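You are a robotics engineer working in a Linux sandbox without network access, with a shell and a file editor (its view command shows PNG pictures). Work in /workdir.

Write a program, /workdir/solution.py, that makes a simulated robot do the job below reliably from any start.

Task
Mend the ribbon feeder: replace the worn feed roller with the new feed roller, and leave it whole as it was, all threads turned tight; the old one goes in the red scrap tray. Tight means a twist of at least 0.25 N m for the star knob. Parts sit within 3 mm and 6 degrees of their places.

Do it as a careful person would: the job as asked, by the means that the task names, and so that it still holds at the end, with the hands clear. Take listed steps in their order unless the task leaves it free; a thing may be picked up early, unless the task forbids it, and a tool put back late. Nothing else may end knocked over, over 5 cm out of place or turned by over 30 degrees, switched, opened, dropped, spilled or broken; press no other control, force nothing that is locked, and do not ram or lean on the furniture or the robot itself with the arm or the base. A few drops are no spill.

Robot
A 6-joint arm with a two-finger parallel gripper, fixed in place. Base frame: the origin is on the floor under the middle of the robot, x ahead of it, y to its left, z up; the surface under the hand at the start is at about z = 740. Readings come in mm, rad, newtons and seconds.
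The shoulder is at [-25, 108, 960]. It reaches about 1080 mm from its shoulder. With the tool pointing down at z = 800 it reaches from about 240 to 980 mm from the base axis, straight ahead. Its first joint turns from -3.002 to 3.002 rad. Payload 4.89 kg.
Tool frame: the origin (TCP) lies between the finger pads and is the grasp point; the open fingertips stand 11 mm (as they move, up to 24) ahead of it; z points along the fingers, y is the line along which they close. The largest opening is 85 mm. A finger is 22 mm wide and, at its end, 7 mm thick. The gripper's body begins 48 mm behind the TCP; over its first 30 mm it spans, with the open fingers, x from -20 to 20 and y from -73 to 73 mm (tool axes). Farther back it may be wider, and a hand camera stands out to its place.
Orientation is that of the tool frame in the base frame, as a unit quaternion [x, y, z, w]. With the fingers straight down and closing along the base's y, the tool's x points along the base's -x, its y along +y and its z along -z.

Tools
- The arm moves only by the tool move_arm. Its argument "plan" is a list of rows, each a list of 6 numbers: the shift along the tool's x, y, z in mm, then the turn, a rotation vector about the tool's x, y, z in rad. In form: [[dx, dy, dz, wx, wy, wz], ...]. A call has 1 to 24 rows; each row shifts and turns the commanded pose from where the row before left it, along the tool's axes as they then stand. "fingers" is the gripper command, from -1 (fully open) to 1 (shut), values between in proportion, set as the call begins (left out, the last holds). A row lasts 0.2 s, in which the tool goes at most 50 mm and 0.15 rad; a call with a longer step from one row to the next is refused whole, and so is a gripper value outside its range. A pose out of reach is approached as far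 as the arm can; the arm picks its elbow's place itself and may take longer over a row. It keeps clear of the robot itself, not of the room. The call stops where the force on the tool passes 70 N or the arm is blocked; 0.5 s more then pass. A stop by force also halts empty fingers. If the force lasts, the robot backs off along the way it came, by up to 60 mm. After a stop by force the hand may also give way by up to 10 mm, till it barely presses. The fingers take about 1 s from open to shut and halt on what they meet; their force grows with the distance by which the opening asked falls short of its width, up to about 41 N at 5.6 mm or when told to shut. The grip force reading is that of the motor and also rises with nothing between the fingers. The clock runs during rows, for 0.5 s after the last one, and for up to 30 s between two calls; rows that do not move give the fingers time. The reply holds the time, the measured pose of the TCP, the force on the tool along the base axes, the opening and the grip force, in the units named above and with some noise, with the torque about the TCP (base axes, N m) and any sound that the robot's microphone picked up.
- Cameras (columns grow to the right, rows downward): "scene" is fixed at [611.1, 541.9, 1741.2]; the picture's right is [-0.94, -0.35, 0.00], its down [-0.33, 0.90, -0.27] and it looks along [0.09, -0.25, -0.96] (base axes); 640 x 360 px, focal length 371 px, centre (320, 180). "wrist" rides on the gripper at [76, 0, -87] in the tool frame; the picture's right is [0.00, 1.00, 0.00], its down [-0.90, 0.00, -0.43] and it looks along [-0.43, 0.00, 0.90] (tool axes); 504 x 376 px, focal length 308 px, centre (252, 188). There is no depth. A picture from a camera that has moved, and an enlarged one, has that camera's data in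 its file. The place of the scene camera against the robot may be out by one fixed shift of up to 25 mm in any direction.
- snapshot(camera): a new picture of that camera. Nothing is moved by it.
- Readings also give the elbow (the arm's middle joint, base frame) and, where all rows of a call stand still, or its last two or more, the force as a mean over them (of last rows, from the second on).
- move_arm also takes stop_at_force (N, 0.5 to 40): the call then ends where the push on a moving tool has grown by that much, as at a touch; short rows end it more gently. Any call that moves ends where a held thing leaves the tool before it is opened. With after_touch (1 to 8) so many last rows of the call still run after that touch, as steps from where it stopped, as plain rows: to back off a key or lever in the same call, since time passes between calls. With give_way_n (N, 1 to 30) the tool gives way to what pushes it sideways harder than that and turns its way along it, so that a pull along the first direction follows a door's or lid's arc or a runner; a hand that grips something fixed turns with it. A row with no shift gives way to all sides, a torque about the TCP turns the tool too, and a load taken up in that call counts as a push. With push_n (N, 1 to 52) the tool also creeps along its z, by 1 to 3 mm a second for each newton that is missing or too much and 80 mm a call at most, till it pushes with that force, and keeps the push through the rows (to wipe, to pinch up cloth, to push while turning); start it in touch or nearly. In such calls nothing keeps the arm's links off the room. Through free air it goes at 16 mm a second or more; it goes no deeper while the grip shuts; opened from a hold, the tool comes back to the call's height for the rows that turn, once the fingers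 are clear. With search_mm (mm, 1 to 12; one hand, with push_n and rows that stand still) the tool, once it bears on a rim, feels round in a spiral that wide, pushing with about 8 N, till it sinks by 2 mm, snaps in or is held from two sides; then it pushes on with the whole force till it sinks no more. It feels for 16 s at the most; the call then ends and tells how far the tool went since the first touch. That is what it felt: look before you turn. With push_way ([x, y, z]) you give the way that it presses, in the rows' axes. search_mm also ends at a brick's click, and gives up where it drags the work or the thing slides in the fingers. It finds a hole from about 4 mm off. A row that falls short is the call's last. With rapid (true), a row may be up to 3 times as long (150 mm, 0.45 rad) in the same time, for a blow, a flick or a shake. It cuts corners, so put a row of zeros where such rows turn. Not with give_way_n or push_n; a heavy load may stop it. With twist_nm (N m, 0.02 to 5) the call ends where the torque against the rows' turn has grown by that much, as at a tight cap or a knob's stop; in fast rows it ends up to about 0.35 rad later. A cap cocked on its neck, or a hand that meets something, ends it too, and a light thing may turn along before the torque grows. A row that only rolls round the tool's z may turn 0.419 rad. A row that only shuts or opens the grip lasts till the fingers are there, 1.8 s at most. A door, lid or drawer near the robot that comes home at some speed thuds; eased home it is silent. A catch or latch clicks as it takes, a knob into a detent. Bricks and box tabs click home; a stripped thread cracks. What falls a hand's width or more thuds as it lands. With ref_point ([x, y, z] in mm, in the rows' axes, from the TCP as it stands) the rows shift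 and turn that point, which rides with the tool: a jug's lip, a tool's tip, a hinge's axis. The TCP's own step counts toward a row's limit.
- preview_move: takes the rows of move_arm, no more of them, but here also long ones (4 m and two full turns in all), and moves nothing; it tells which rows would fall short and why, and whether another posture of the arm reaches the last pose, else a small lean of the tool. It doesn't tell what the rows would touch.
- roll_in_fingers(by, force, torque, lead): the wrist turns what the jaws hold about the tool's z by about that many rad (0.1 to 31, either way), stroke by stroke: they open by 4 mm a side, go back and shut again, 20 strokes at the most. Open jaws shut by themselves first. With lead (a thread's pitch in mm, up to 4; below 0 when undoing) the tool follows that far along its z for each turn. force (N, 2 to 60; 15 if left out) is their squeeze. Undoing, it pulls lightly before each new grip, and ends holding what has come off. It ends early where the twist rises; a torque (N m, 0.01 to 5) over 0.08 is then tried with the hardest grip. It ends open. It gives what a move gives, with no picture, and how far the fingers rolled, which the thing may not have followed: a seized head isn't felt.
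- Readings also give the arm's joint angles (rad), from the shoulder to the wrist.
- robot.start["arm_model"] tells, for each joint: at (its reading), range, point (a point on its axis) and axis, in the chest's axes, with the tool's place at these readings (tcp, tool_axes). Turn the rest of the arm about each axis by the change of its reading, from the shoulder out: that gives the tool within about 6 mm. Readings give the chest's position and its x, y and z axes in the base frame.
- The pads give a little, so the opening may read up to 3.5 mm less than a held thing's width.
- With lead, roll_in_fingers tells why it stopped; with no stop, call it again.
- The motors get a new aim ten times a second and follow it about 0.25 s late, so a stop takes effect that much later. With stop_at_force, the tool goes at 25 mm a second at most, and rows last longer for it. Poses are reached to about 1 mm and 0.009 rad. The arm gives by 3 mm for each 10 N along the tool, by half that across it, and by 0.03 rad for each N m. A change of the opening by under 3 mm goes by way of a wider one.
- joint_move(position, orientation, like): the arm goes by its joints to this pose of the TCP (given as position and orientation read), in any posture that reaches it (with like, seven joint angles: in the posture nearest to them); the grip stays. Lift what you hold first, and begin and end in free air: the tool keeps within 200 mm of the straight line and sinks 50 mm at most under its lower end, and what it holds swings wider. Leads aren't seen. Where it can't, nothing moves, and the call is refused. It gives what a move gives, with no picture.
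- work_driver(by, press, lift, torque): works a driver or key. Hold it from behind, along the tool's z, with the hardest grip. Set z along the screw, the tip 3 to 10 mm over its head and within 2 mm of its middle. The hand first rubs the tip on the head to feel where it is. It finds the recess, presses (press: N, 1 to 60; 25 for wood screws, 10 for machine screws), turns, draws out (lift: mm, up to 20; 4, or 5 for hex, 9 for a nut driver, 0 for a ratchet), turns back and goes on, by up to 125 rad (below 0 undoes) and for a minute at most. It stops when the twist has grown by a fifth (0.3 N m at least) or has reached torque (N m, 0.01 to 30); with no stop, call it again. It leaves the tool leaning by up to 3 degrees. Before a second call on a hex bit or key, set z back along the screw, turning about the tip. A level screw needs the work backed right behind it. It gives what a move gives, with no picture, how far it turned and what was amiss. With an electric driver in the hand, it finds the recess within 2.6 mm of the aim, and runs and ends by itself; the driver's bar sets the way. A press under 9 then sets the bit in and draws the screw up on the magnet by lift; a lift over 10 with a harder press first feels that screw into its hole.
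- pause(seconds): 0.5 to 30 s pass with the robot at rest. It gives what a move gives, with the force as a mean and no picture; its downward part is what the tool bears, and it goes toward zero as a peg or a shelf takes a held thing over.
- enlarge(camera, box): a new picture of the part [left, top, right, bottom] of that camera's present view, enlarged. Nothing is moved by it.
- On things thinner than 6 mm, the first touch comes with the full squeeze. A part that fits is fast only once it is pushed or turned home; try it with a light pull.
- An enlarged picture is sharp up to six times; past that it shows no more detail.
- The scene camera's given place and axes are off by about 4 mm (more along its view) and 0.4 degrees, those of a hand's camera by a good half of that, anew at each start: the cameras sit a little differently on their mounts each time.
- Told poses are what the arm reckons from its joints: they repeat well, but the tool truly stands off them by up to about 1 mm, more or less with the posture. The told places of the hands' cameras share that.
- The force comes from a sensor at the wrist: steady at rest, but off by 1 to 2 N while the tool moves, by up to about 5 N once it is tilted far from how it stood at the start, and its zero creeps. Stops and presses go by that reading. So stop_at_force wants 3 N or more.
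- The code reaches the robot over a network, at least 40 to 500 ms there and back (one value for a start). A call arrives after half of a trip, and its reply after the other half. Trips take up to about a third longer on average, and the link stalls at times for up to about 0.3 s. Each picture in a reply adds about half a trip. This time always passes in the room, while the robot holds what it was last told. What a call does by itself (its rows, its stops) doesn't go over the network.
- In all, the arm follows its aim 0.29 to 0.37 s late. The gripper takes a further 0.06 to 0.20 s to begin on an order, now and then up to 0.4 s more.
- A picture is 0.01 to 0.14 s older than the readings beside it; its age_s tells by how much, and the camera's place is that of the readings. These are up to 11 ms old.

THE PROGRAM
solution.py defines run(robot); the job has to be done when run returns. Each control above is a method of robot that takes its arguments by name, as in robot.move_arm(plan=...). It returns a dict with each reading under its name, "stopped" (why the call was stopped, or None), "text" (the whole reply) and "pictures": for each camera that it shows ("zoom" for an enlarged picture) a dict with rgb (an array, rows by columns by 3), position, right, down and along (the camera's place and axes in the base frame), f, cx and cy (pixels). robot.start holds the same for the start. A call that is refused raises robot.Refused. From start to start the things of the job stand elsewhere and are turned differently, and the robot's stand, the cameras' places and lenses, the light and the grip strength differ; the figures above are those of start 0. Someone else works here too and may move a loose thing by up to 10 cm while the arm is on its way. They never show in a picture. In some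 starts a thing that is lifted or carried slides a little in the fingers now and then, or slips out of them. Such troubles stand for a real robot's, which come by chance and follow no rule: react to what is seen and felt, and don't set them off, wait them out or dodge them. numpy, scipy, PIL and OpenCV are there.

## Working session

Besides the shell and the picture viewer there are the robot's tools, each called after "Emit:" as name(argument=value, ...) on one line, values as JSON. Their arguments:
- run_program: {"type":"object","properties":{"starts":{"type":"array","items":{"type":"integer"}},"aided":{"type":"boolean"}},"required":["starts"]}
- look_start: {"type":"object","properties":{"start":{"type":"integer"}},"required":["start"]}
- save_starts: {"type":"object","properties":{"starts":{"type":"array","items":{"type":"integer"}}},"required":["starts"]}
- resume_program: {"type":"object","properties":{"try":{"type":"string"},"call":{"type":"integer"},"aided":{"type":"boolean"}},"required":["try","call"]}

Start 0 reads:
t: 0.0
position: [420.2, 454.2, 1048.1]
orientation: [0.0, 1.0, 0.0, 0.0]
ft_force: [0.0, 0.0, 0.0]
ft_torque: [0.0, 0.0, 0.0]
grip_width: 85.2
finger_force: 0.1
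joint angles: [0.667, 0.194, 0.0, 1.6, 1.794, 1.571, 0.667]
elbow: [120.1, 56.0, 1377.0]
chest position: [-0.2, -0.0, 959.9]
chest axes: [[1.0, 0.0, 0.0], [0.0, 1.0, 0.0], [0.0, 0.0, 1.0]]
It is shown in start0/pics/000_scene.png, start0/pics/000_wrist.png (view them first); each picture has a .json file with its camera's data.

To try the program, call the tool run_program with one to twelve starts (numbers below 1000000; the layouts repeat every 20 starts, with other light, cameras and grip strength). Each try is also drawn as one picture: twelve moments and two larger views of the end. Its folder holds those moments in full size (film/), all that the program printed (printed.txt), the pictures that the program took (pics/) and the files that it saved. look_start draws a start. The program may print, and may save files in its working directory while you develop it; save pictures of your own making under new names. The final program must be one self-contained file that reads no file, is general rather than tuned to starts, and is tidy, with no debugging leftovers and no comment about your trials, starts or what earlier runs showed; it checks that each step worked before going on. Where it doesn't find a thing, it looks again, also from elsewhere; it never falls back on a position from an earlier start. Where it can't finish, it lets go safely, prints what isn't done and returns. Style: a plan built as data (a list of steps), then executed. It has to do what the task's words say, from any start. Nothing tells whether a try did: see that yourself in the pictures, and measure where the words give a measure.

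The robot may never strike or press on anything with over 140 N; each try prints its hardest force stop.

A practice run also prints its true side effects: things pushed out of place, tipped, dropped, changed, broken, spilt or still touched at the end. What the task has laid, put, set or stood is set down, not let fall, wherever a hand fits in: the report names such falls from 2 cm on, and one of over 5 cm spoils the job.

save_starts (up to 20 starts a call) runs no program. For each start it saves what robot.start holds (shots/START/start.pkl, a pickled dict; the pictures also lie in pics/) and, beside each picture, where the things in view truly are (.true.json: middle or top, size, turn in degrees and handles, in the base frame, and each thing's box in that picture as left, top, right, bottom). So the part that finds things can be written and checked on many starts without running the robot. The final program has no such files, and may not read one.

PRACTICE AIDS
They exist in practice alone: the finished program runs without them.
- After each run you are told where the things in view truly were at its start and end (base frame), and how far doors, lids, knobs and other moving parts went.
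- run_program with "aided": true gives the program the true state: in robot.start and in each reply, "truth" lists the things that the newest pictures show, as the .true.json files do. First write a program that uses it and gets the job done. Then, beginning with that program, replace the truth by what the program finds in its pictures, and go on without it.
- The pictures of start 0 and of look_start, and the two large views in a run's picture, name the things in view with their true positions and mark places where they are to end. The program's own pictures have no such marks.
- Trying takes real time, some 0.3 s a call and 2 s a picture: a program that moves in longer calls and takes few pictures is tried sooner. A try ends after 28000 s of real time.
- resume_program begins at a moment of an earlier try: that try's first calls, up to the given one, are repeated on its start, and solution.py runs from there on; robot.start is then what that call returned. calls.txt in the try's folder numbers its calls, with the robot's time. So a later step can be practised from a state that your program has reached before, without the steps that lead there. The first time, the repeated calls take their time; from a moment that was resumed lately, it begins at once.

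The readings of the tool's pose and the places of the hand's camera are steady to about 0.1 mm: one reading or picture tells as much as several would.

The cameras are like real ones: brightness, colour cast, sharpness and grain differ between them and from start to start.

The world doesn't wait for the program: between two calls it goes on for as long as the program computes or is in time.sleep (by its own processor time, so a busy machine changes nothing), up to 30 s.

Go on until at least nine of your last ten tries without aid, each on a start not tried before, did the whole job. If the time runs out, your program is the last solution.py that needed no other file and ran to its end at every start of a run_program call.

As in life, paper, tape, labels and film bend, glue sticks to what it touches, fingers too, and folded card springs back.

```bash
cd /workdir; ls -laR . | head -50; cat start0/pics/*.json; nproc; free -g; python3 --version
```

```text
.:
total 16
drwxr-xr-x  4 agent agent 4096 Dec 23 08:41 .
drwxr-xr-x 22 root  root  4096 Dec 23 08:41 ..
drwxr-xr-x  2 agent agent 4096 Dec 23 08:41 pics
drwxr-xr-x  3 agent agent 4096 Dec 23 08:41 start0

./pics:
total 8
drwxr-xr-x 2 agent agent 4096 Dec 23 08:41 .
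drwxr-xr-x 4 agent agent 4096 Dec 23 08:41 ..

./start0:
total 12
drwxr-xr-x 3 agent agent 4096 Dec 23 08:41 .
drwxr-xr-x 4 agent agent 4096 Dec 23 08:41 ..
drwxr-xr-x 2 agent agent 4096 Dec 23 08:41 pics

./start0/pics:
total 596
drwxr-xr-x 2 agent agent   4096 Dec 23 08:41 .
drwxr-xr-x 3 agent agent   4096 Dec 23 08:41 ..
-rw-r--r-- 1 agent agent    194 Jan  1  1970 000_scene.json
-rw-r--r-- 1 agent agent 318861 Jan  1  1970 000_scene.png
-rw-r--r-- 1 agent agent    191 Jan  1  1970 000_wrist.json
-rw-r--r-- 1 agent agent 272846 Jan  1  1970 000_wrist.png
{"position": [611.1, 541.9, 1741.2], "right": [-0.9383, -0.3458, 0.0], "down": [-0.333, 0.9037, -0.269], "along": [0.093, -0.2524, -0.9632], "f": 370.8, "cx": 320.0, "cy": 180.0, "age_s": 0.016}{"position": [344.5, 455.4, 1135.2], "right": [-0.0, 1.0, 0.0001], "down": [0.9019, -0.0001, 0.4319], "along": [0.4319, 0.0001, -0.9019], "f": 307.5, "cx": 252.0, "cy": 188.0, "age_s": 0.031}2
               total        used        free      shared  buff/cache   available
Mem:               3           0           3           0           0           3
Swap:              0           0           0
Python 3.13.15
```

View /workdir/start0/pics/000_scene.png

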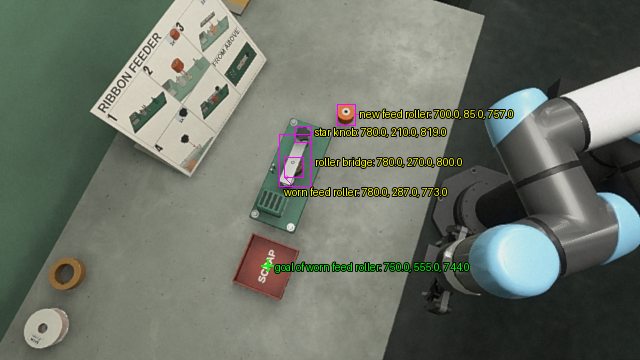

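View /workdir/start0/pics/000_wrist.png

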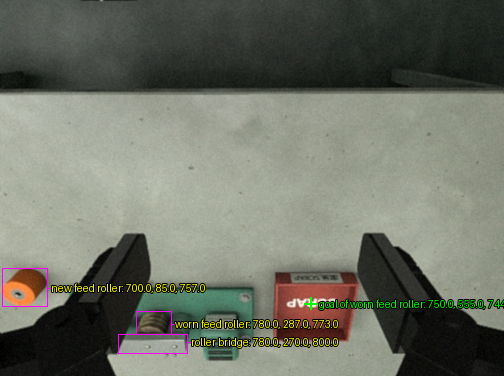

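Emit:
save_starts(starts=[0,1,2,3,4,5,6,7,8,9,10,11,12,13,14,15,16,17,18,19])

```text
shots/0: start.pkl, pics/000_scene.true.json, pics/000_wrist.true.json
shots/1: start.pkl, pics/000_scene.true.json, pics/000_wrist.true.json
shots/2: start.pkl, pics/000_scene.true.json, pics/000_wrist.true.json
shots/3: start.pkl, pics/000_scene.true.json, pics/000_wrist.true.json
shots/4: start.pkl, pics/000_scene.true.json, pics/000_wrist.true.json
shots/5: start.pkl, pics/000_scene.true.json, pics/000_wrist.true.json
shots/6: start.pkl, pics/000_scene.true.json, pics/000_wrist.true.json
shots/7: start.pkl, pics/000_scene.true.json, pics/000_wrist.true.json
shots/8: start.pkl, pics/000_scene.true.json, pics/000_wrist.true.json
shots/9: start.pkl, pics/000_scene.true.json, pics/000_wrist.true.json
shots/10: start.pkl, pics/000_scene.true.json, pics/000_wrist.true.json
shots/11: start.pkl, pics/000_scene.true.json, pics/000_wrist.true.json
shots/12: start.pkl, pics/000_scene.true.json, pics/000_wrist.true.json
shots/13: start.pkl, pics/000_scene.true.json, pics/000_wrist.true.json
shots/14: start.pkl, pics/000_scene.true.json, pics/000_wrist.true.json
shots/15: start.pkl, pics/000_scene.true.json, pics/000_wrist.true.json
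shots/16: start.pkl, pics/000_scene.true.json, pics/000_wrist.true.json
shots/17: start.pkl, pics/000_scene.true.json, pics/000_wrist.true.json
shots/18: start.pkl, pics/000_scene.true.json, pics/000_wrist.true.json
shots/19: start.pkl, pics/000_scene.true.json, pics/000_wrist.true.json
```

Emit:
look_start(start=1)

```text
t: 0.0
position: [377.5, 408.2, 1098.3]
orientation: [0.0, 1.0, 0.0, 0.0]
ft_force: [0.0, 0.0, 0.0]
ft_torque: [0.0, 0.0, 0.0]
grip_width: 85.3
finger_force: 0.0
joint angles: [0.648, 0.023, 0.0, 1.662, 1.684, 1.571, 0.648]
elbow: [63.9, 12.0, 1385.0]
chest position: [0.0, -0.1, 960.2]
chest axes: [[1.0, 0.0, 0.0], [0.0, 1.0, 0.0], [0.0, 0.0, 1.0]]
pictures: runs/002_start1/pics/000_scene.png, runs/002_start1/pics/000_wrist.png
```

```bash
cd /workdir; cat shots/0/pics/*.true.json; echo; python3 -c "
import pickle
s=pickle.load(open('shots/0/start.pkl','rb'))
for k,v in s.items():
    if k=='pictures':
        for c,p in v.items(): print(c,{a:(b if a!='rgb' else b.shape) for a,b in p.items()})
    else: print(k,repr(v))
"
python3 -c "
from PIL import Image
for k in range(2):
    W=Image.new('RGB',(1920,1440))
    for i in range(10):
        W.paste(Image.open(f'shots/{i+10*k}/pics/000_scene.png'),((i%3)*640,(i//3)*360))
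    W.save(f'/tmp/sheet{k}.png')
"; pip list 2>/dev/null
```

```text
{"time_s": 0.0, "things": [{"name": "new feed roller", "centre": [700.0, 85.0, 757.0], "size": [50.0, 49.0, 34.0], "yaw": 159.0, "tilt": 0, "foot_top_z": [740.0, 774.0], "box": [337, 104, 355, 125]}, {"name": "roller bridge", "centre": [780.0, 270.0, 800.0], "size": [152.0, 30.0, 12.0], "yaw": -90.0, "tilt": 0, "foot_top_z": [794.0, 806.0], "box": [279, 134, 311, 186]}, {"name": "star knob", "centre": [780.0, 210.0, 819.0], "size": [39.0, 34.0, 26.0], "yaw": -90.0, "tilt": 0, "foot_top_z": [806.0, 832.0], "box": [295, 126, 311, 142]}, {"name": "worn feed roller", "centre": [780.0, 287.0, 773.0], "size": [50.0, 49.0, 34.0], "yaw": -90.0, "tilt": 0, "foot_top_z": [756.0, 790.0], "box": [284, 157, 303, 177]}, {"name": "red scrap tray", "top": [750.0, 555.0, 744.0], "size": [116.0, 116.0], "yaw": -90.0}]}{"time_s": 0.0, "things": [{"name": "new feed roller", "centre": [700.0, 85.0, 757.0], "size": [50.0, 49.0, 34.0], "yaw": 159.0, "tilt": 0, "foot_top_z": [740.0, 774.0], "box": [2, 268, 47, 306]}, {"name": "roller bridge", "centre": [780.0, 270.0, 800.0], "size": [152.0, 30.0, 12.0], "yaw": -90.0, "tilt": 0, "foot_top_z": [794.0, 806.0], "box": [118, 334, 187, 353]}, {"name": "star knob", "centre": [780.0, 210.0, 819.0], "size": [39.0, 34.0, 26.0], "yaw": -90.0, "tilt": 0, "foot_top_z": [806.0, 832.0]}, {"name": "worn feed roller", "centre": [780.0, 287.0, 773.0], "size": [50.0, 49.0, 34.0], "yaw": -90.0, "tilt": 0, "foot_top_z": [756.0, 790.0], "box": [136, 311, 171, 334]}, {"name": "red scrap tray", "top": [750.0, 555.0, 744.0], "size": [116.0, 116.0], "yaw": -90.0}]}
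stopped None
text 't: 0.0\nposition: [420.2, 454.2, 1048.1]\norientation: [0.0, 1.0, 0.0, 0.0]\nft_force: [0.0, 0.0, 0.0]\nft_torque: [0.0, 0.0, 0.0]\ngrip_width: 85.2\nfinger_force: 0.1\njoint angles: [0.667, 0.194, 0.0, 1.6, 1.794, 1.571, 0.667]\nelbow: [120.1, 56.0, 1377.0]\nchest position: [-0.2, -0.0, 959.9]\nchest axes: [[1.0, 0.0, 0.0], [0.0, 1.0, 0.0], [0.0, 0.0, 1.0]]'
t 0.0
position [420.2, 454.2, 1048.1]
orientation [0.0, 1.0, 0.0, 0.0]
ft_force [0.0, 0.0, 0.0]
ft_torque [0.0, 0.0, 0.0]
grip_width 85.2
finger_force 0.1
joint angles [0.667, 0.194, 0.0, 1.6, 1.794, 1.571, 0.667]
elbow [120.1, 56.0, 1377.0]
chest position [-0.2, -0.0, 959.9]
chest axes [[1.0, 0.0, 0.0], [0.0, 1.0, 0.0], [0.0, 0.0, 1.0]]
scene {'position': array([ 611.1,  541.9, 1741.2]), 'right': array([-0.9383, -0.3458,  0.    ]), 'down': array([-0.333 ,  0.9037, -0.269 ]), 'along': array([ 0.093 , -0.2524, -0.9632]), 'f': 370.8, 'cx': 320.0, 'cy': 180.0, 'age_s': 0.016, 'rgb': (360, 640, 3)}
wrist {'position': array([ 344.5,  455.4, 1135.2]), 'right': array([-0.e+00,  1.e+00,  1.e-04]), 'down': array([ 9.019e-01, -1.000e-04,  4.319e-01]), 'along': array([ 4.319e-01,  1.000e-04, -9.019e-01]), 'f': 307.5, 'cx': 252.0, 'cy': 188.0, 'age_s': 0.031, 'rgb': (376, 504, 3)}
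arm_model {'at': [0.66724, 0.19356, 0.0, 1.60082, 1.7942, 1.57097, 0.66741], 'range': [[-2.96706, 2.96706], [-1.65806, 1.95477], [0.0, 0.0], [0.03491, 2.86234], [-1.15192, 4.76475], [-2.96706, 2.96706], [-3.05433, 3.05433]], 'point': [[60.0, 0.0, 0.0], [-25.4, 108.4, 0.0], [-25.4, 108.4, 0.0], [119.9, 56.1, 417.1], [420.1, 292.6, 330.1], [341.5, 392.4, 330.1], [420.1, 454.3, 230.1]], 'axis': [[0.0, 0.0, 1.0], [-0.6189, 0.7855, 0.0], [0.0, 0.0, 0.0], [-0.6189, 0.7855, 0.0], [0.6189, -0.7855, 0.0], [-0.7855, -0.6189, 0.0001], [0.0, -0.0002, -1.0]], 'slides': [False, False, False, False, False, False, False], 'tcp': [420.1, 454.2, 88.1], 'tool_axes': [[-1.0, 0.0, 0.0], [0.0, 1.0, -0.0002], [0.0, -0.0002, -1.0]]}
```

View /tmp/sheet0.png

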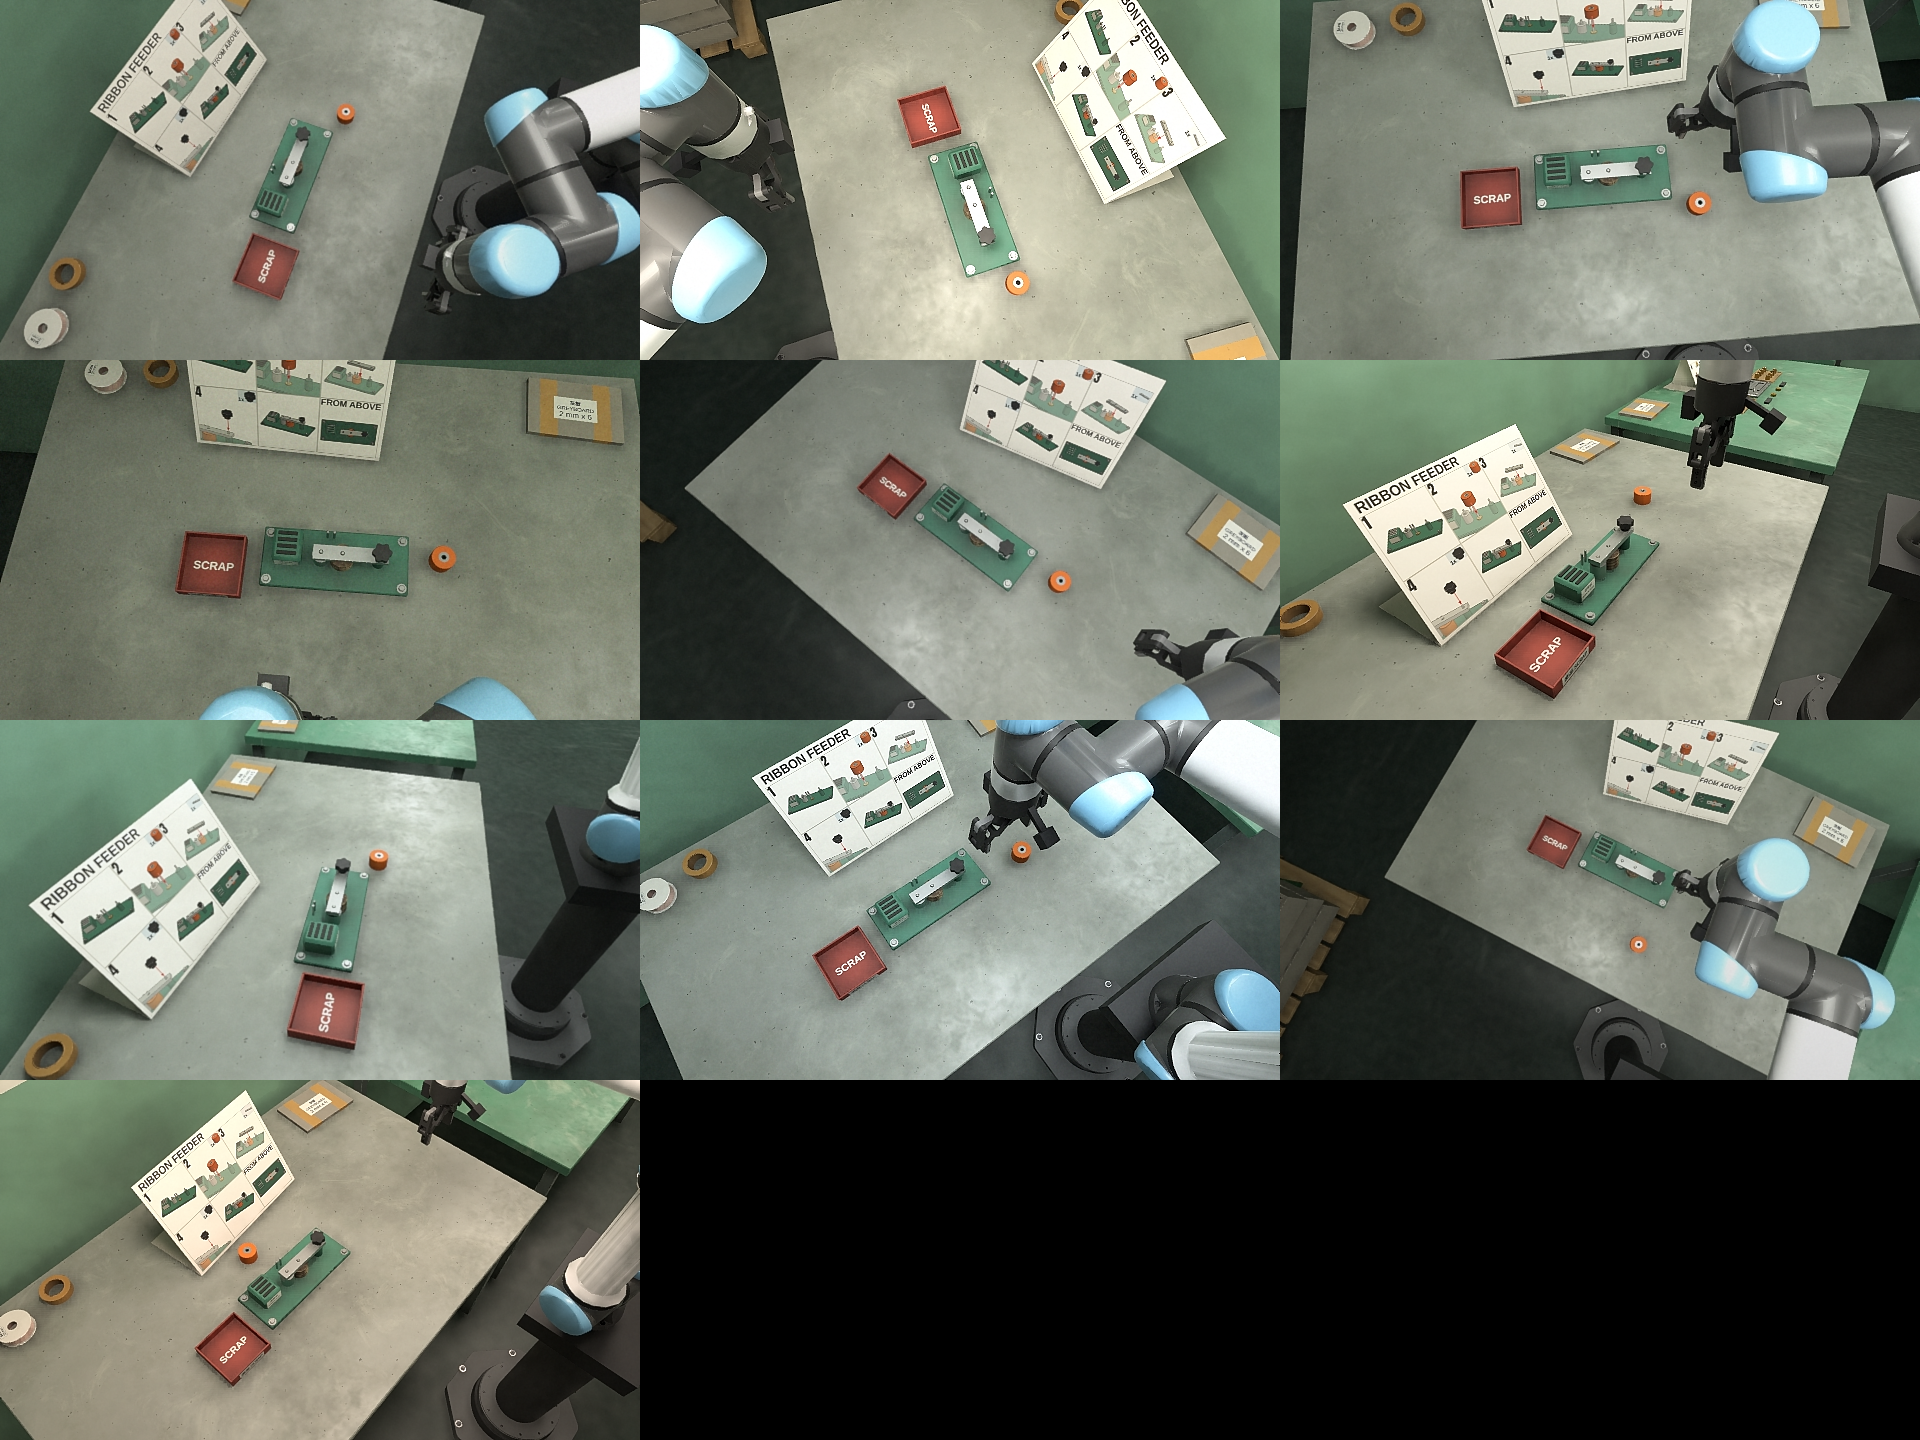

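View /tmp/sheet1.png

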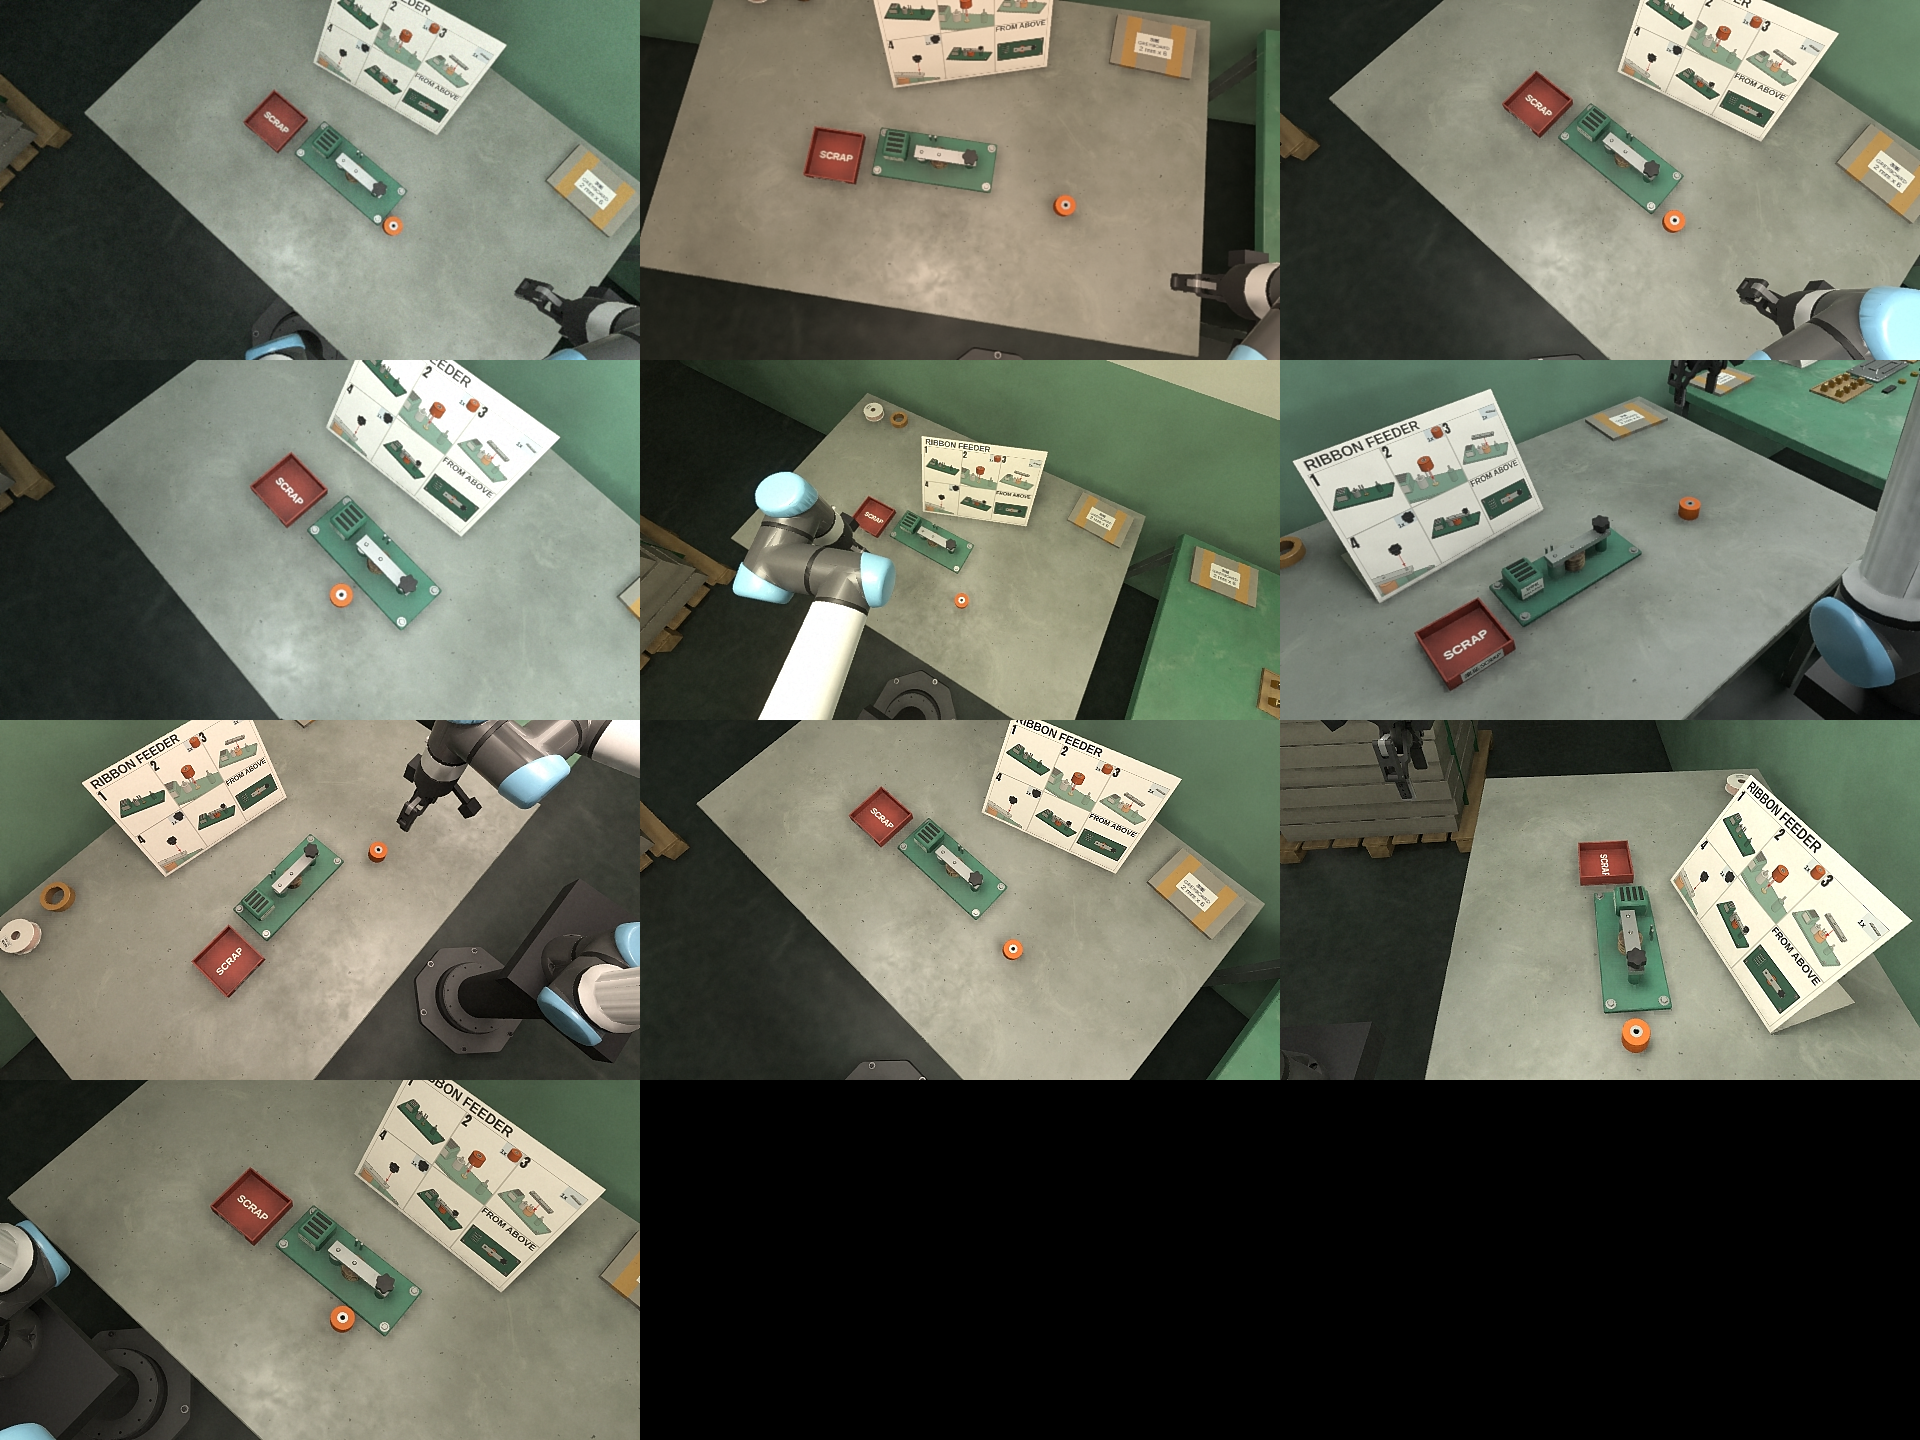

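```bash
cd /workdir; python3 -c "
import pickle,json,numpy as np
np.set_printoptions(precision=1,suppress=True,linewidth=200)
for i in range(20):
    s=pickle.load(open(f'shots/{i}/start.pkl','rb'))
    t={x['name']:x for x in json.load(open(f'shots/{i}/pics/000_scene.true.json'))['things']}
    g=lambda n:(t[n].get('centre',t[n].get('top')),t[n]['yaw']) if n in t else None
    print(i,'tcp',s['position'],s['orientation'],'chest',s['chest position'],'f',s['pictures']['scene']['f'],s['pictures']['wrist']['f'], s['pictures']['wrist']['position']-np.array(s['position']), s['pictures']['wrist']['along']*100)
    print('    new',g('new feed roller'),'br',g('roller bridge'),'kn',g('star knob'),'worn',g('worn feed roller'),'tray',g('red scrap tray'))
    print('    ',s['joint angles'], [t[n]['size'] for n in t])
"

```

```text
0 tcp [420.2, 454.2, 1048.1] [0.0, 1.0, 0.0, 0.0] chest [-0.2, -0.0, 959.9] f 370.8 307.5 [-75.7   1.2  87.1] [ 43.2   0.  -90.2]
    new ([700.0, 85.0, 757.0], 159.0) br ([780.0, 270.0, 800.0], -90.0) kn ([780.0, 210.0, 819.0], -90.0) worn ([780.0, 287.0, 773.0], -90.0) tray ([750.0, 555.0, 744.0], -90.0)
     [0.667, 0.194, 0.0, 1.6, 1.794, 1.571, 0.667] [[50.0, 49.0, 34.0], [152.0, 30.0, 12.0], [39.0, 34.0, 26.0], [50.0, 49.0, 34.0], [116.0, 116.0]]
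1 tcp [377.5, 408.2, 1098.3] [0.0, 1.0, 0.0, 0.0] chest [0.0, -0.1, 960.2] f 406.2 307.5 [-75.5  -0.9  86.9] [ 43.   -0.  -90.2]
    new ([718.0, 149.0, 757.0], -37.0) br ([680.0, 320.0, 800.0], -90.0) kn ([680.0, 260.0, 819.0], -90.0) worn ([680.0, 337.0, 773.0], -90.0) tray ([650.0, 605.0, 744.0], -90.0)
     [0.648, 0.023, 0.0, 1.662, 1.684, 1.571, 0.648] [[50.0, 49.0, 34.0], [152.0, 30.0, 12.0], [39.0, 34.0, 26.0], [50.0, 49.0, 34.0], [116.0, 116.0]]
2 tcp [627.5, 125.6, 1050.7] [0.0, 1.0, 0.0, -0.001] chest [-0.0, 0.0, 960.1] f 433.0 307.5 [-75.7  -0.7  87. ] [ 42.8   0.  -90.4]
    new ([548.0, 89.0, 757.0], -91.0) br ([630.0, 270.0, 800.0], -90.0) kn ([630.0, 210.0, 819.0], -90.0) worn ([630.0, 287.0, 773.0], -90.0) tray ([600.0, 555.0, 744.0], -90.0)
     [-0.016, 0.197, 0.0, 1.588, 1.784, 1.571, -0.014] [[50.0, 49.0, 34.0], [152.0, 30.0, 12.0], [39.0, 34.0, 26.0], [50.0, 49.0, 34.0], [116.0, 116.0], [420.0, 193.0, 265.0]]
3 tcp [420.4, 463.4, 1074.7] [0.0, 1.0, 0.0, 0.0] chest [0.0, -0.1, 959.9] f 475.9 307.5 [-76.4  -0.4  87. ] [ 43.   -0.  -90.3]
    new ([747.0, 177.0, 757.0], -179.0) br ([730.0, 370.0, 800.0], -90.0) kn ([730.0, 310.0, 819.0], -90.0) worn ([730.0, 387.0, 773.0], -90.0) tray ([700.0, 655.0, 744.0], -90.0)
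     [0.679, 0.199, 0.0, 1.524, 1.724, 1.571, 0.679] [[50.0, 49.0, 34.0], [152.0, 30.0, 12.0], [39.0, 34.0, 26.0], [50.0, 49.0, 34.0], [116.0, 116.0]]
4 tcp [549.3, -112.5, 1096.9] [0.0, 1.0, 0.0, 0.0] chest [-0.2, -0.1, 960.0] f 393.7 307.5 [-76.5  -0.3  87. ] [ 43.    0.2 -90.3]
    new ([660.0, 62.0, 757.0], 25.0) br ([630.0, 270.0, 800.0], -90.0) kn ([630.0, 210.0, 819.0], -90.0) worn ([630.0, 287.0, 773.0], -90.0) tray ([600.0, 555.0, 744.0], -90.0)
     [-0.497, -0.012, 0.0, 1.702, 1.688, 1.571, -0.497] [[50.0, 49.0, 34.0], [152.0, 30.0, 12.0], [39.0, 34.0, 26.0], [50.0, 49.0, 34.0], [116.0, 116.0]]
5 tcp [486.6, 391.7, 1046.6] [0.0, 1.0, 0.0, 0.0] chest [0.0, -0.1, 960.0] f 409.5 307.5 [-76.1  -0.6  87. ] [ 43.   -0.  -90.3]
    new ([750.0, 77.0, 757.0], -85.0) br ([680.0, 370.0, 800.0], -90.0) kn ([680.0, 310.0, 819.0], -90.0) worn ([680.0, 387.0, 773.0], -90.0) tray ([650.0, 655.0, 744.0], -90.0)
     [0.51, 0.194, 0.0, 1.606, 1.798, 1.571, 0.51] [[50.0, 49.0, 34.0], [152.0, 30.0, 12.0], [39.0, 34.0, 26.0], [50.0, 49.0, 34.0], [116.0, 116.0], [130.0, 130.0, 30.0]]
6 tcp [583.7, -192.8, 1047.3] [0.0, 1.0, 0.0, -0.001] chest [0.0, 0.1, 959.9] f 411.5 307.5 [-74.5  -0.3  86.9] [ 42.8   0.1 -90.4]
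    new ([649.0, 95.0, 757.0], -108.0) br ([730.0, 270.0, 800.0], -90.0) kn ([730.0, 210.0, 819.0], -90.0) worn ([730.0, 287.0, 773.0], -90.0) tray ([700.0, 555.0, 744.0], -90.0)
     [-0.595, 0.143, 0.0, 1.662, 1.805, 1.571, -0.595] [[50.0, 49.0, 34.0], [152.0, 30.0, 12.0], [39.0, 34.0, 26.0], [50.0, 49.0, 34.0], [116.0, 116.0]]
7 tcp [535.5, 167.2, 1080.7] [0.0, 1.0, 0.0, 0.001] chest [0.1, 0.1, 960.0] f 375.1 307.5 [-75.9  -0.7  86.7] [ 43.3  -0.1 -90.1]
    new ([587.0, 29.0, 757.0], 20.0) br ([630.0, 270.0, 800.0], -90.0) kn ([630.0, 210.0, 819.0], -90.0) worn ([630.0, 287.0, 773.0], -90.0) tray ([600.0, 555.0, 744.0], -90.0)
     [0.07, -0.003, 0.0, 1.735, 1.733, 1.571, 0.07] [[50.0, 49.0, 34.0], [152.0, 30.0, 12.0], [39.0, 34.0, 26.0], [50.0, 49.0, 34.0], [116.0, 116.0]]
8 tcp [606.5, 183.3, 1113.3] [-0.001, 1.0, 0.0, 0.0] chest [-0.2, -0.1, 959.9] f 326.2 307.5 [-76.7  -0.6  87. ] [ 43.1   0.1 -90.2]
    new ([477.0, 222.0, 757.0], -132.0) br ([680.0, 320.0, 800.0], -90.0) kn ([680.0, 260.0, 819.0], -90.0) worn ([680.0, 337.0, 773.0], -90.0) tray ([650.0, 605.0, 744.0], -90.0)
     [0.089, 0.164, 0.0, 1.47, 1.632, 1.571, 0.086] [[50.0, 49.0, 34.0], [152.0, 30.0, 12.0], [39.0, 34.0, 26.0], [50.0, 49.0, 34.0], [116.0, 116.0]]
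9 tcp [567.5, 5.2, 1056.2] [-0.002, 1.0, -0.001, 0.0] chest [0.0, -0.2, 960.0] f 494.5 307.5 [-76.5  -0.2  87.1] [ 43.2  -0.  -90.2]
    new ([821.0, 440.0, 757.0], 21.0) br ([680.0, 370.0, 800.0], -90.0) kn ([680.0, 310.0, 819.0], -90.0) worn ([680.0, 387.0, 773.0], -90.0) tray ([650.0, 655.0, 744.0], -90.0)
     [-0.257, 0.017, 0.0, 1.777, 1.794, 1.573, -0.258] [[50.0, 49.0, 34.0], [152.0, 30.0, 12.0], [39.0, 34.0, 26.0], [50.0, 49.0, 34.0], [116.0, 116.0]]
10 tcp [540.0, -123.9, 1112.2] [-0.001, 1.0, 0.0, 0.001] chest [-0.2, -0.1, 960.0] f 365.8 307.5 [-75.3   0.8  86.8] [ 43.1  -0.1 -90.2]
    new ([540.0, 117.0, 757.0], 0.0) br ([580.0, 270.0, 800.0], -90.0) kn ([580.0, 210.0, 819.0], -90.0) worn ([580.0, 287.0, 773.0], -90.0) tray ([550.0, 555.0, 744.0], -90.0)
     [-0.527, -0.033, 0.0, 1.682, 1.651, 1.571, -0.527] [[50.0, 49.0, 34.0], [152.0, 30.0, 12.0], [39.0, 34.0, 26.0], [50.0, 49.0, 34.0], [116.0, 116.0]]
11 tcp [546.4, -198.9, 1112.1] [0.0, 1.0, 0.0, 0.0] chest [0.1, -0.1, 959.9] f 423.6 307.5 [-76.4  -0.3  86.8] [ 43.1   0.1 -90.2]
    new ([709.0, -41.0, 757.0], -153.0) br ([780.0, 270.0, 800.0], -90.0) kn ([780.0, 210.0, 819.0], -90.0) worn ([780.0, 287.0, 773.0], -90.0) tray ([750.0, 555.0, 744.0], -90.0)
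     [-0.646, 0.04, 0.0, 1.609, 1.649, 1.571, -0.646] [[50.0, 49.0, 34.0], [152.0, 30.0, 12.0], [39.0, 34.0, 26.0], [50.0, 49.0, 34.0], [116.0, 116.0]]
12 tcp [583.2, -52.8, 1061.5] [0.0, 1.0, 0.0, 0.0] chest [0.1, -0.0, 959.9] f 398.9 307.5 [-75.9   0.9  86.9] [ 43.    0.1 -90.3]
    new ([683.0, 145.0, 757.0], 65.0) br ([730.0, 320.0, 800.0], -90.0) kn ([730.0, 260.0, 819.0], -90.0) worn ([730.0, 337.0, 773.0], -90.0) tray ([700.0, 605.0, 744.0], -90.0)
     [-0.358, 0.059, 0.0, 1.719, 1.778, 1.571, -0.358] [[50.0, 49.0, 34.0], [152.0, 30.0, 12.0], [39.0, 34.0, 26.0], [50.0, 49.0, 34.0], [116.0, 116.0]]
13 tcp [404.1, 230.0, 1056.9] [0.0, 1.0, 0.0, 0.0] chest [-0.1, -0.0, 960.1] f 415.8 307.5 [-74.9   0.   87. ] [ 42.9   0.  -90.3]
    new ([620.0, 389.0, 757.0], 117.0) br ([730.0, 370.0, 800.0], -90.0) kn ([730.0, 310.0, 819.0], -90.0) worn ([730.0, 387.0, 773.0], -90.0) tray ([700.0, 655.0, 744.0], -90.0)
     [0.26, -0.22, 0.0, 1.986, 1.765, 1.571, 0.26] [[50.0, 49.0, 34.0], [152.0, 30.0, 12.0], [39.0, 34.0, 26.0], [50.0, 49.0, 34.0], [116.0, 116.0]]
14 tcp [516.6, 308.8, 1072.3] [0.0, 1.0, 0.0, 0.0] chest [0.1, -0.0, 960.0] f 265.0 307.5 [-76.3   0.2  87.1] [ 43.1  -0.1 -90.2]
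    new ([585.0, 34.0, 757.0], -28.0) br ([730.0, 220.0, 800.0], -90.0) kn ([730.0, 160.0, 819.0], -90.0) worn ([730.0, 237.0, 773.0], -90.0) tray ([700.0, 505.0, 744.0], -90.0)
     [0.349, 0.115, 0.0, 1.63, 1.744, 1.571, 0.349] [[50.0, 49.0, 34.0], [152.0, 30.0, 12.0], [39.0, 34.0, 26.0], [50.0, 49.0, 34.0], [116.0, 116.0], [130.0, 130.0, 30.0]]
15 tcp [621.0, -82.3, 1041.2] [0.0, 1.0, 0.0, 0.0] chest [-0.1, -0.0, 960.0] f 455.2 307.5 [-76.7   0.   86.8] [ 42.9  -0.1 -90.3]
    new ([596.0, -89.0, 757.0], -57.0) br ([630.0, 220.0, 800.0], -90.0) kn ([630.0, 160.0, 819.0], -90.0) worn ([630.0, 237.0, 773.0], -90.0) tray ([600.0, 505.0, 744.0], -90.0)
     [-0.386, 0.168, 0.0, 1.649, 1.817, 1.571, -0.386] [[50.0, 49.0, 34.0], [152.0, 30.0, 12.0], [39.0, 34.0, 26.0], [50.0, 49.0, 34.0], [116.0, 116.0]]
16 tcp [557.8, 58.2, 1018.6] [0.0, 1.0, 0.0, 0.0] chest [0.0, -0.2, 959.9] f 355.6 307.5 [-76.4  -1.   87.1] [ 43.1   0.  -90.2]
    new ([612.0, 64.0, 757.0], -33.0) br ([730.0, 270.0, 800.0], -90.0) kn ([730.0, 210.0, 819.0], -90.0) worn ([730.0, 287.0, 773.0], -90.0) tray ([700.0, 555.0, 744.0], -90.0)
     [-0.155, 0.026, 0.0, 1.868, 1.894, 1.571, -0.155] [[50.0, 49.0, 34.0], [152.0, 30.0, 12.0], [39.0, 34.0, 26.0], [50.0, 49.0, 34.0], [116.0, 116.0]]
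17 tcp [445.5, -114.9, 1071.5] [0.0, 1.0, 0.0, 0.0] chest [0.1, 0.1, 960.1] f 399.6 307.5 [-76.2  -0.4  87. ] [ 43.1   0.  -90.2]
    new ([721.0, 70.0, 757.0], -21.0) br ([780.0, 320.0, 800.0], -90.0) kn ([780.0, 260.0, 819.0], -90.0) worn ([780.0, 337.0, 773.0], -90.0) tray ([750.0, 605.0, 744.0], -90.0)
     [-0.63, -0.258, 0.0, 1.976, 1.717, 1.571, -0.628] [[50.0, 49.0, 34.0], [152.0, 30.0, 12.0], [39.0, 34.0, 26.0], [50.0, 49.0, 34.0], [116.0, 116.0]]
18 tcp [274.8, 389.6, 1110.0] [0.0, 1.0, 0.001, 0.001] chest [0.0, -0.1, 959.9] f 423.0 307.5 [-75.8   0.5  86.9] [ 43.1   0.1 -90.2]
    new ([618.0, 91.0, 757.0], -44.0) br ([630.0, 270.0, 800.0], -90.0) kn ([630.0, 210.0, 819.0], -90.0) worn ([630.0, 287.0, 773.0], -90.0) tray ([600.0, 555.0, 744.0], -90.0)
     [0.761, -0.159, 0.0, 1.801, 1.644, 1.571, 0.761] [[50.0, 49.0, 34.0], [152.0, 30.0, 12.0], [39.0, 34.0, 26.0], [50.0, 49.0, 34.0], [116.0, 116.0]]
19 tcp [139.7, -542.9, 1108.7] [0.0, 1.0, -0.001, 0.0] chest [-0.1, -0.0, 959.8] f 494.5 307.5 [-75.    0.6  87. ] [ 42.8  -0.1 -90.4]
    new ([533.0, -465.0, 757.0], -153.0) br ([630.0, -430.0, 800.0], -90.0) kn ([630.0, -490.0, 819.0], -90.0) worn ([630.0, -413.0, 773.0], -90.0) tray ([600.0, -145.0, 744.0], -90.0)
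     [-1.672, 0.098, 0.0, 1.557, 1.655, 1.571, -1.672] [[50.0, 49.0, 34.0], [152.0, 30.0, 12.0], [39.0, 34.0, 26.0], [50.0, 49.0, 34.0], [116.0, 116.0]]
```

```bash
mkdir -p /workdir/dev; cd /workdir; cat > solution.py <<'EOF'
import numpy as np, pickle
from scipy.spatial.transform import Rotation as Rot

DOWN = np.diag([-1.0, 1.0, -1.0])
def Rz(a): return Rot.from_euler('z', a, degrees=True).as_matrix()
def Ry(a): return Rot.from_euler('y', a, degrees=True).as_matrix()

class Arm:
    def __init__(s, robot):
        s.r = robot; s.last = robot.start
    def pose(s):
        return np.array(s.last['position'], float), Rot.from_quat(s.last['orientation']).as_matrix()
    def goto(s, p, R, **kw):
        p0, R0 = s.pose()
        d = np.array(p, float) - p0
        w = Rot.from_matrix(R0.T @ R).as_rotvec()
        n = int(max(1, np.ceil(np.linalg.norm(d) / 45), np.ceil(np.linalg.norm(w) / 0.14)))
        rows = []; Rc = R0
        for i in range(n):
            rows.append(list(Rc.T @ d / n) + list(w / n)); Rc = Rc @ Rot.from_rotvec(w / n).as_matrix()
        rows.append([0]*6)
        for i in range(0, len(rows), 24):
            s.last = s.r.move_arm(plan=[[float(v) for v in r] for r in rows[i:i+24]], **kw)
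        print('goto', np.round(p,1), s.last['position'], s.last['stopped'], list(s.last['pictures']))
        return s.last

def run(robot):
    a = Arm(robot)
    T = {t['name']: t for t in robot.start['truth']}
    print(robot.start['truth'])
    b = np.array(T['roller bridge']['centre'])
    r = a.goto([b[0]-30, b[1], 1000], DOWN @ Ry(-30))
    print(r['text'])
    print(r.keys())
    r = robot.snapshot(camera='wrist'); print(r['text'], r.keys())
    r = robot.enlarge(camera='wrist', box=[100, 0, 400, 220]); print(r['text'], r['pictures']['zoom']['rgb'].shape)
    a.goto([b[0], b[1], 900], DOWN)
    robot.snapshot(camera='wrist')
    robot.enlarge(camera='wrist', box=[100, 50, 400, 270])
    a.goto([b[0]+30, b[1], 900], DOWN @ Ry(25.5))
    robot.snapshot(camera='wrist')
    robot.enlarge(camera='wrist', box=[100, 50, 400, 270])
    a.goto([b[0]-60, b[1], 900], DOWN @ Ry(-35))
    a.goto([b[0]-60, b[1], 810], DOWN @ Ry(-35))
    robot.snapshot(camera='wrist')
    robot.enlarge(camera='wrist', box=[100, 50, 400, 270])
    a.goto([b[0]-60, b[1], 1000], DOWN)
    robot.enlarge(camera='scene', box=[60, 60, 300, 290])
EOF
```

```text
(no output)
```

Emit:
run_program(starts=[5], aided=true)

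```text
start 5: the program ran to its end; ended at 13 s after 15 calls; force stops 0; side effects: none; picture: runs/003_start5/film.png
truly, at the start (base frame, mm): new feed roller middle [750.0, 77.0, 757.0], turned -85.0 degrees; roller bridge middle [680.0, 370.0, 800.0], turned -90.0 degrees; star knob middle [680.0, 310.0, 819.0], turned -90.0 degrees; worn feed roller middle [680.0, 387.0, 773.0], turned -90.0 degrees; red scrap tray top [650.0, 655.0, 744.0], turned -90.0 degrees; scrap tray middle [650.0, 655.0, 755.0], turned -90.0 degrees
truly, at the end (base frame, mm): new feed roller middle [750.0, 77.0, 757.0], turned -85.0 degrees; roller bridge middle [680.0, 370.0, 800.0], turned -90.0 degrees; star knob middle [680.0, 310.0, 819.0], turned -90.0 degrees; worn feed roller middle [680.0, 387.0, 773.0], turned -90.0 degrees; red scrap tray top [650.0, 655.0, 744.0], turned -90.0 degrees; scrap tray middle [650.0, 655.0, 755.0], turned -90.0 degrees; leaflet middle [923.0, 533.0, 873.0], turned -91.0 degrees
[{'name': 'new feed roller', 'centre': [750.0, 77.0, 757.0], 'size': [50.0, 49.0, 34.0], 'yaw': -85.0, 'tilt': 0, 'foot_top_z': [740.0, 774.0]}, {'name': 'roller bridge', 'centre': [680.0, 370.0, 800.0], 'size': [152.0, 30.0, 12.0], 'yaw': -90.0, 'tilt': 0, 'foot_top_z': [794.0, 806.0]}, {'name': 'star knob', 'centre': [680.0, 310.0, 819.0], 'size': [39.0, 34.0, 26.0], 'yaw': -90.0, 'tilt': 0, 'foot_top_z': [806.0, 832.0]}, {'name': 'worn feed roller', 'centre': [680.0, 387.0, 773.0], 'size': [50.0, 49.0, 34.0], 'yaw': -90.0, 'tilt': 0, 'foot_top_z': [756.0, 790.0]}, {'name': 'red scrap tray', 'top': [650.0, 655.0, 744.0], 'size': [116.0, 116.0], 'yaw': -90.0}, {'name': 'scrap tray', 'centre': [650.0, 655.0, 755.0], 'size': [130.0, 130.0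, 30.0], 'yaw': -90.0, 'tilt': 0, 'foot_top_z': [740.0, 770.0]}]
goto [ 650.  370. 1000.] [649.6, 370.3, 1000.6] None []
t: 1.7
position: [649.6, 370.3, 1000.6]
orientation: [0.0, 0.966, 0.002, 0.257]
ft_force: [2.2, 1.2, -0.6]
ft_torque: [-0.17, 0.24, -0.07]
grip_width: 85.1
finger_force: 0.0
joint angles: [0.44, 0.365, 0.0, 1.719, 2.562, 1.782, 0.387]
elbow: [194.1, 71.0, 1357.1]
joints allow a turn about the tool's z of: [2.618, -3.316]
chest position: [0.0, -0.1, 960.0]
chest axes: [[1.0, 0.0, 0.0], [0.0, 1.0, 0.0], [0.0, 0.0, 1.0]]
dict_keys(['stopped', 'text', 't', 'position', 'orientation', 'ft_force', 'ft_torque', 'grip_width', 'finger_force', 'joint angles', 'elbow', "joints allow a turn about the tool's z of", 'chest position', 'chest axes', 'truth', 'pictures'])
taken dict_keys(['stopped', 'text', 'taken', 'truth', 'pictures'])
1.68 times; it has an f, cx and cy of its own (376, 504, 3)
goto [680. 370. 900.] [680.7, 368.9, 899.4] None []
goto [710. 370. 900.] [709.7, 370.6, 899.5] None []
goto [620. 370. 900.] [620.7, 370.1, 900.8] None []
goto [620. 370. 810.] [620.2, 369.6, 809.0] None []
goto [ 620.  370. 1000.] [618.9, 369.6, 1000.3] None []
```

```bash
cd /workdir; ls -R runs/003_start5; cat runs/003_start5/calls.txt | cut -c1-200; cat > dev/sheet.py <<'EOF'
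import sys
from PIL import Image, ImageDraw
out=sys.argv[1]; cols=int(sys.argv[2]); fs=sys.argv[3:]
ims=[Image.open(f).convert('RGB') for f in fs]
w=max(i.width for i in ims); h=max(i.height for i in ims)
W=Image.new('RGB',(w*cols,h*((len(ims)+cols-1)//cols)))
for k,(i,f) in enumerate(zip(ims,fs)):
    W.paste(i,((k%cols)*w,(k//cols)*h)); ImageDraw.Draw(W).text(((k%cols)*w+3,(k//cols)*h+3),f[-32:],fill=(255,255,0))
W.save(out)
EOF
python3 dev/sheet.py /tmp/s.png 3 runs/003_start5/pics/*.png
```

```text
runs/003_start5:
calls.txt
film
film.png
pics
printed.txt
solution.py

runs/003_start5/film:
00_0s.png
01_0s.png
02_6s.png
03_6s.png
04_6s.png
05_6s.png
06_12s.png
07_12s.png
08_12s.png
09_12s.png
10_13s.png
11_13s.png

runs/003_start5/pics:
000_scene.json
000_scene.png
000_wrist.json
000_wrist.png
002_wrist.json
002_wrist.png
003_zoom.json
003_zoom.png
005_wrist.json
005_wrist.png
006_zoom.json
006_zoom.png
009_wrist.json
009_wrist.png
010_zoom.json
010_zoom.png
013_wrist.json
013_wrist.png
014_zoom.json
014_zoom.png
017_zoom.json
017_zoom.png
1 1.7 s move_arm
2 1.8 s snapshot
3 1.9 s enlarge
4 3.7 s move_arm
5 3.8 s snapshot
6 4.0 s enlarge
7 5.8 s move_arm
8 5.9 s snapshot
9 6.0 s enlarge
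10 8.6 s move_arm
11 10.1 s move_arm
12 10.2 s snapshot
13 10.4 s enlarge
14 12.3 s move_arm
15 12.6 s enlarge
```

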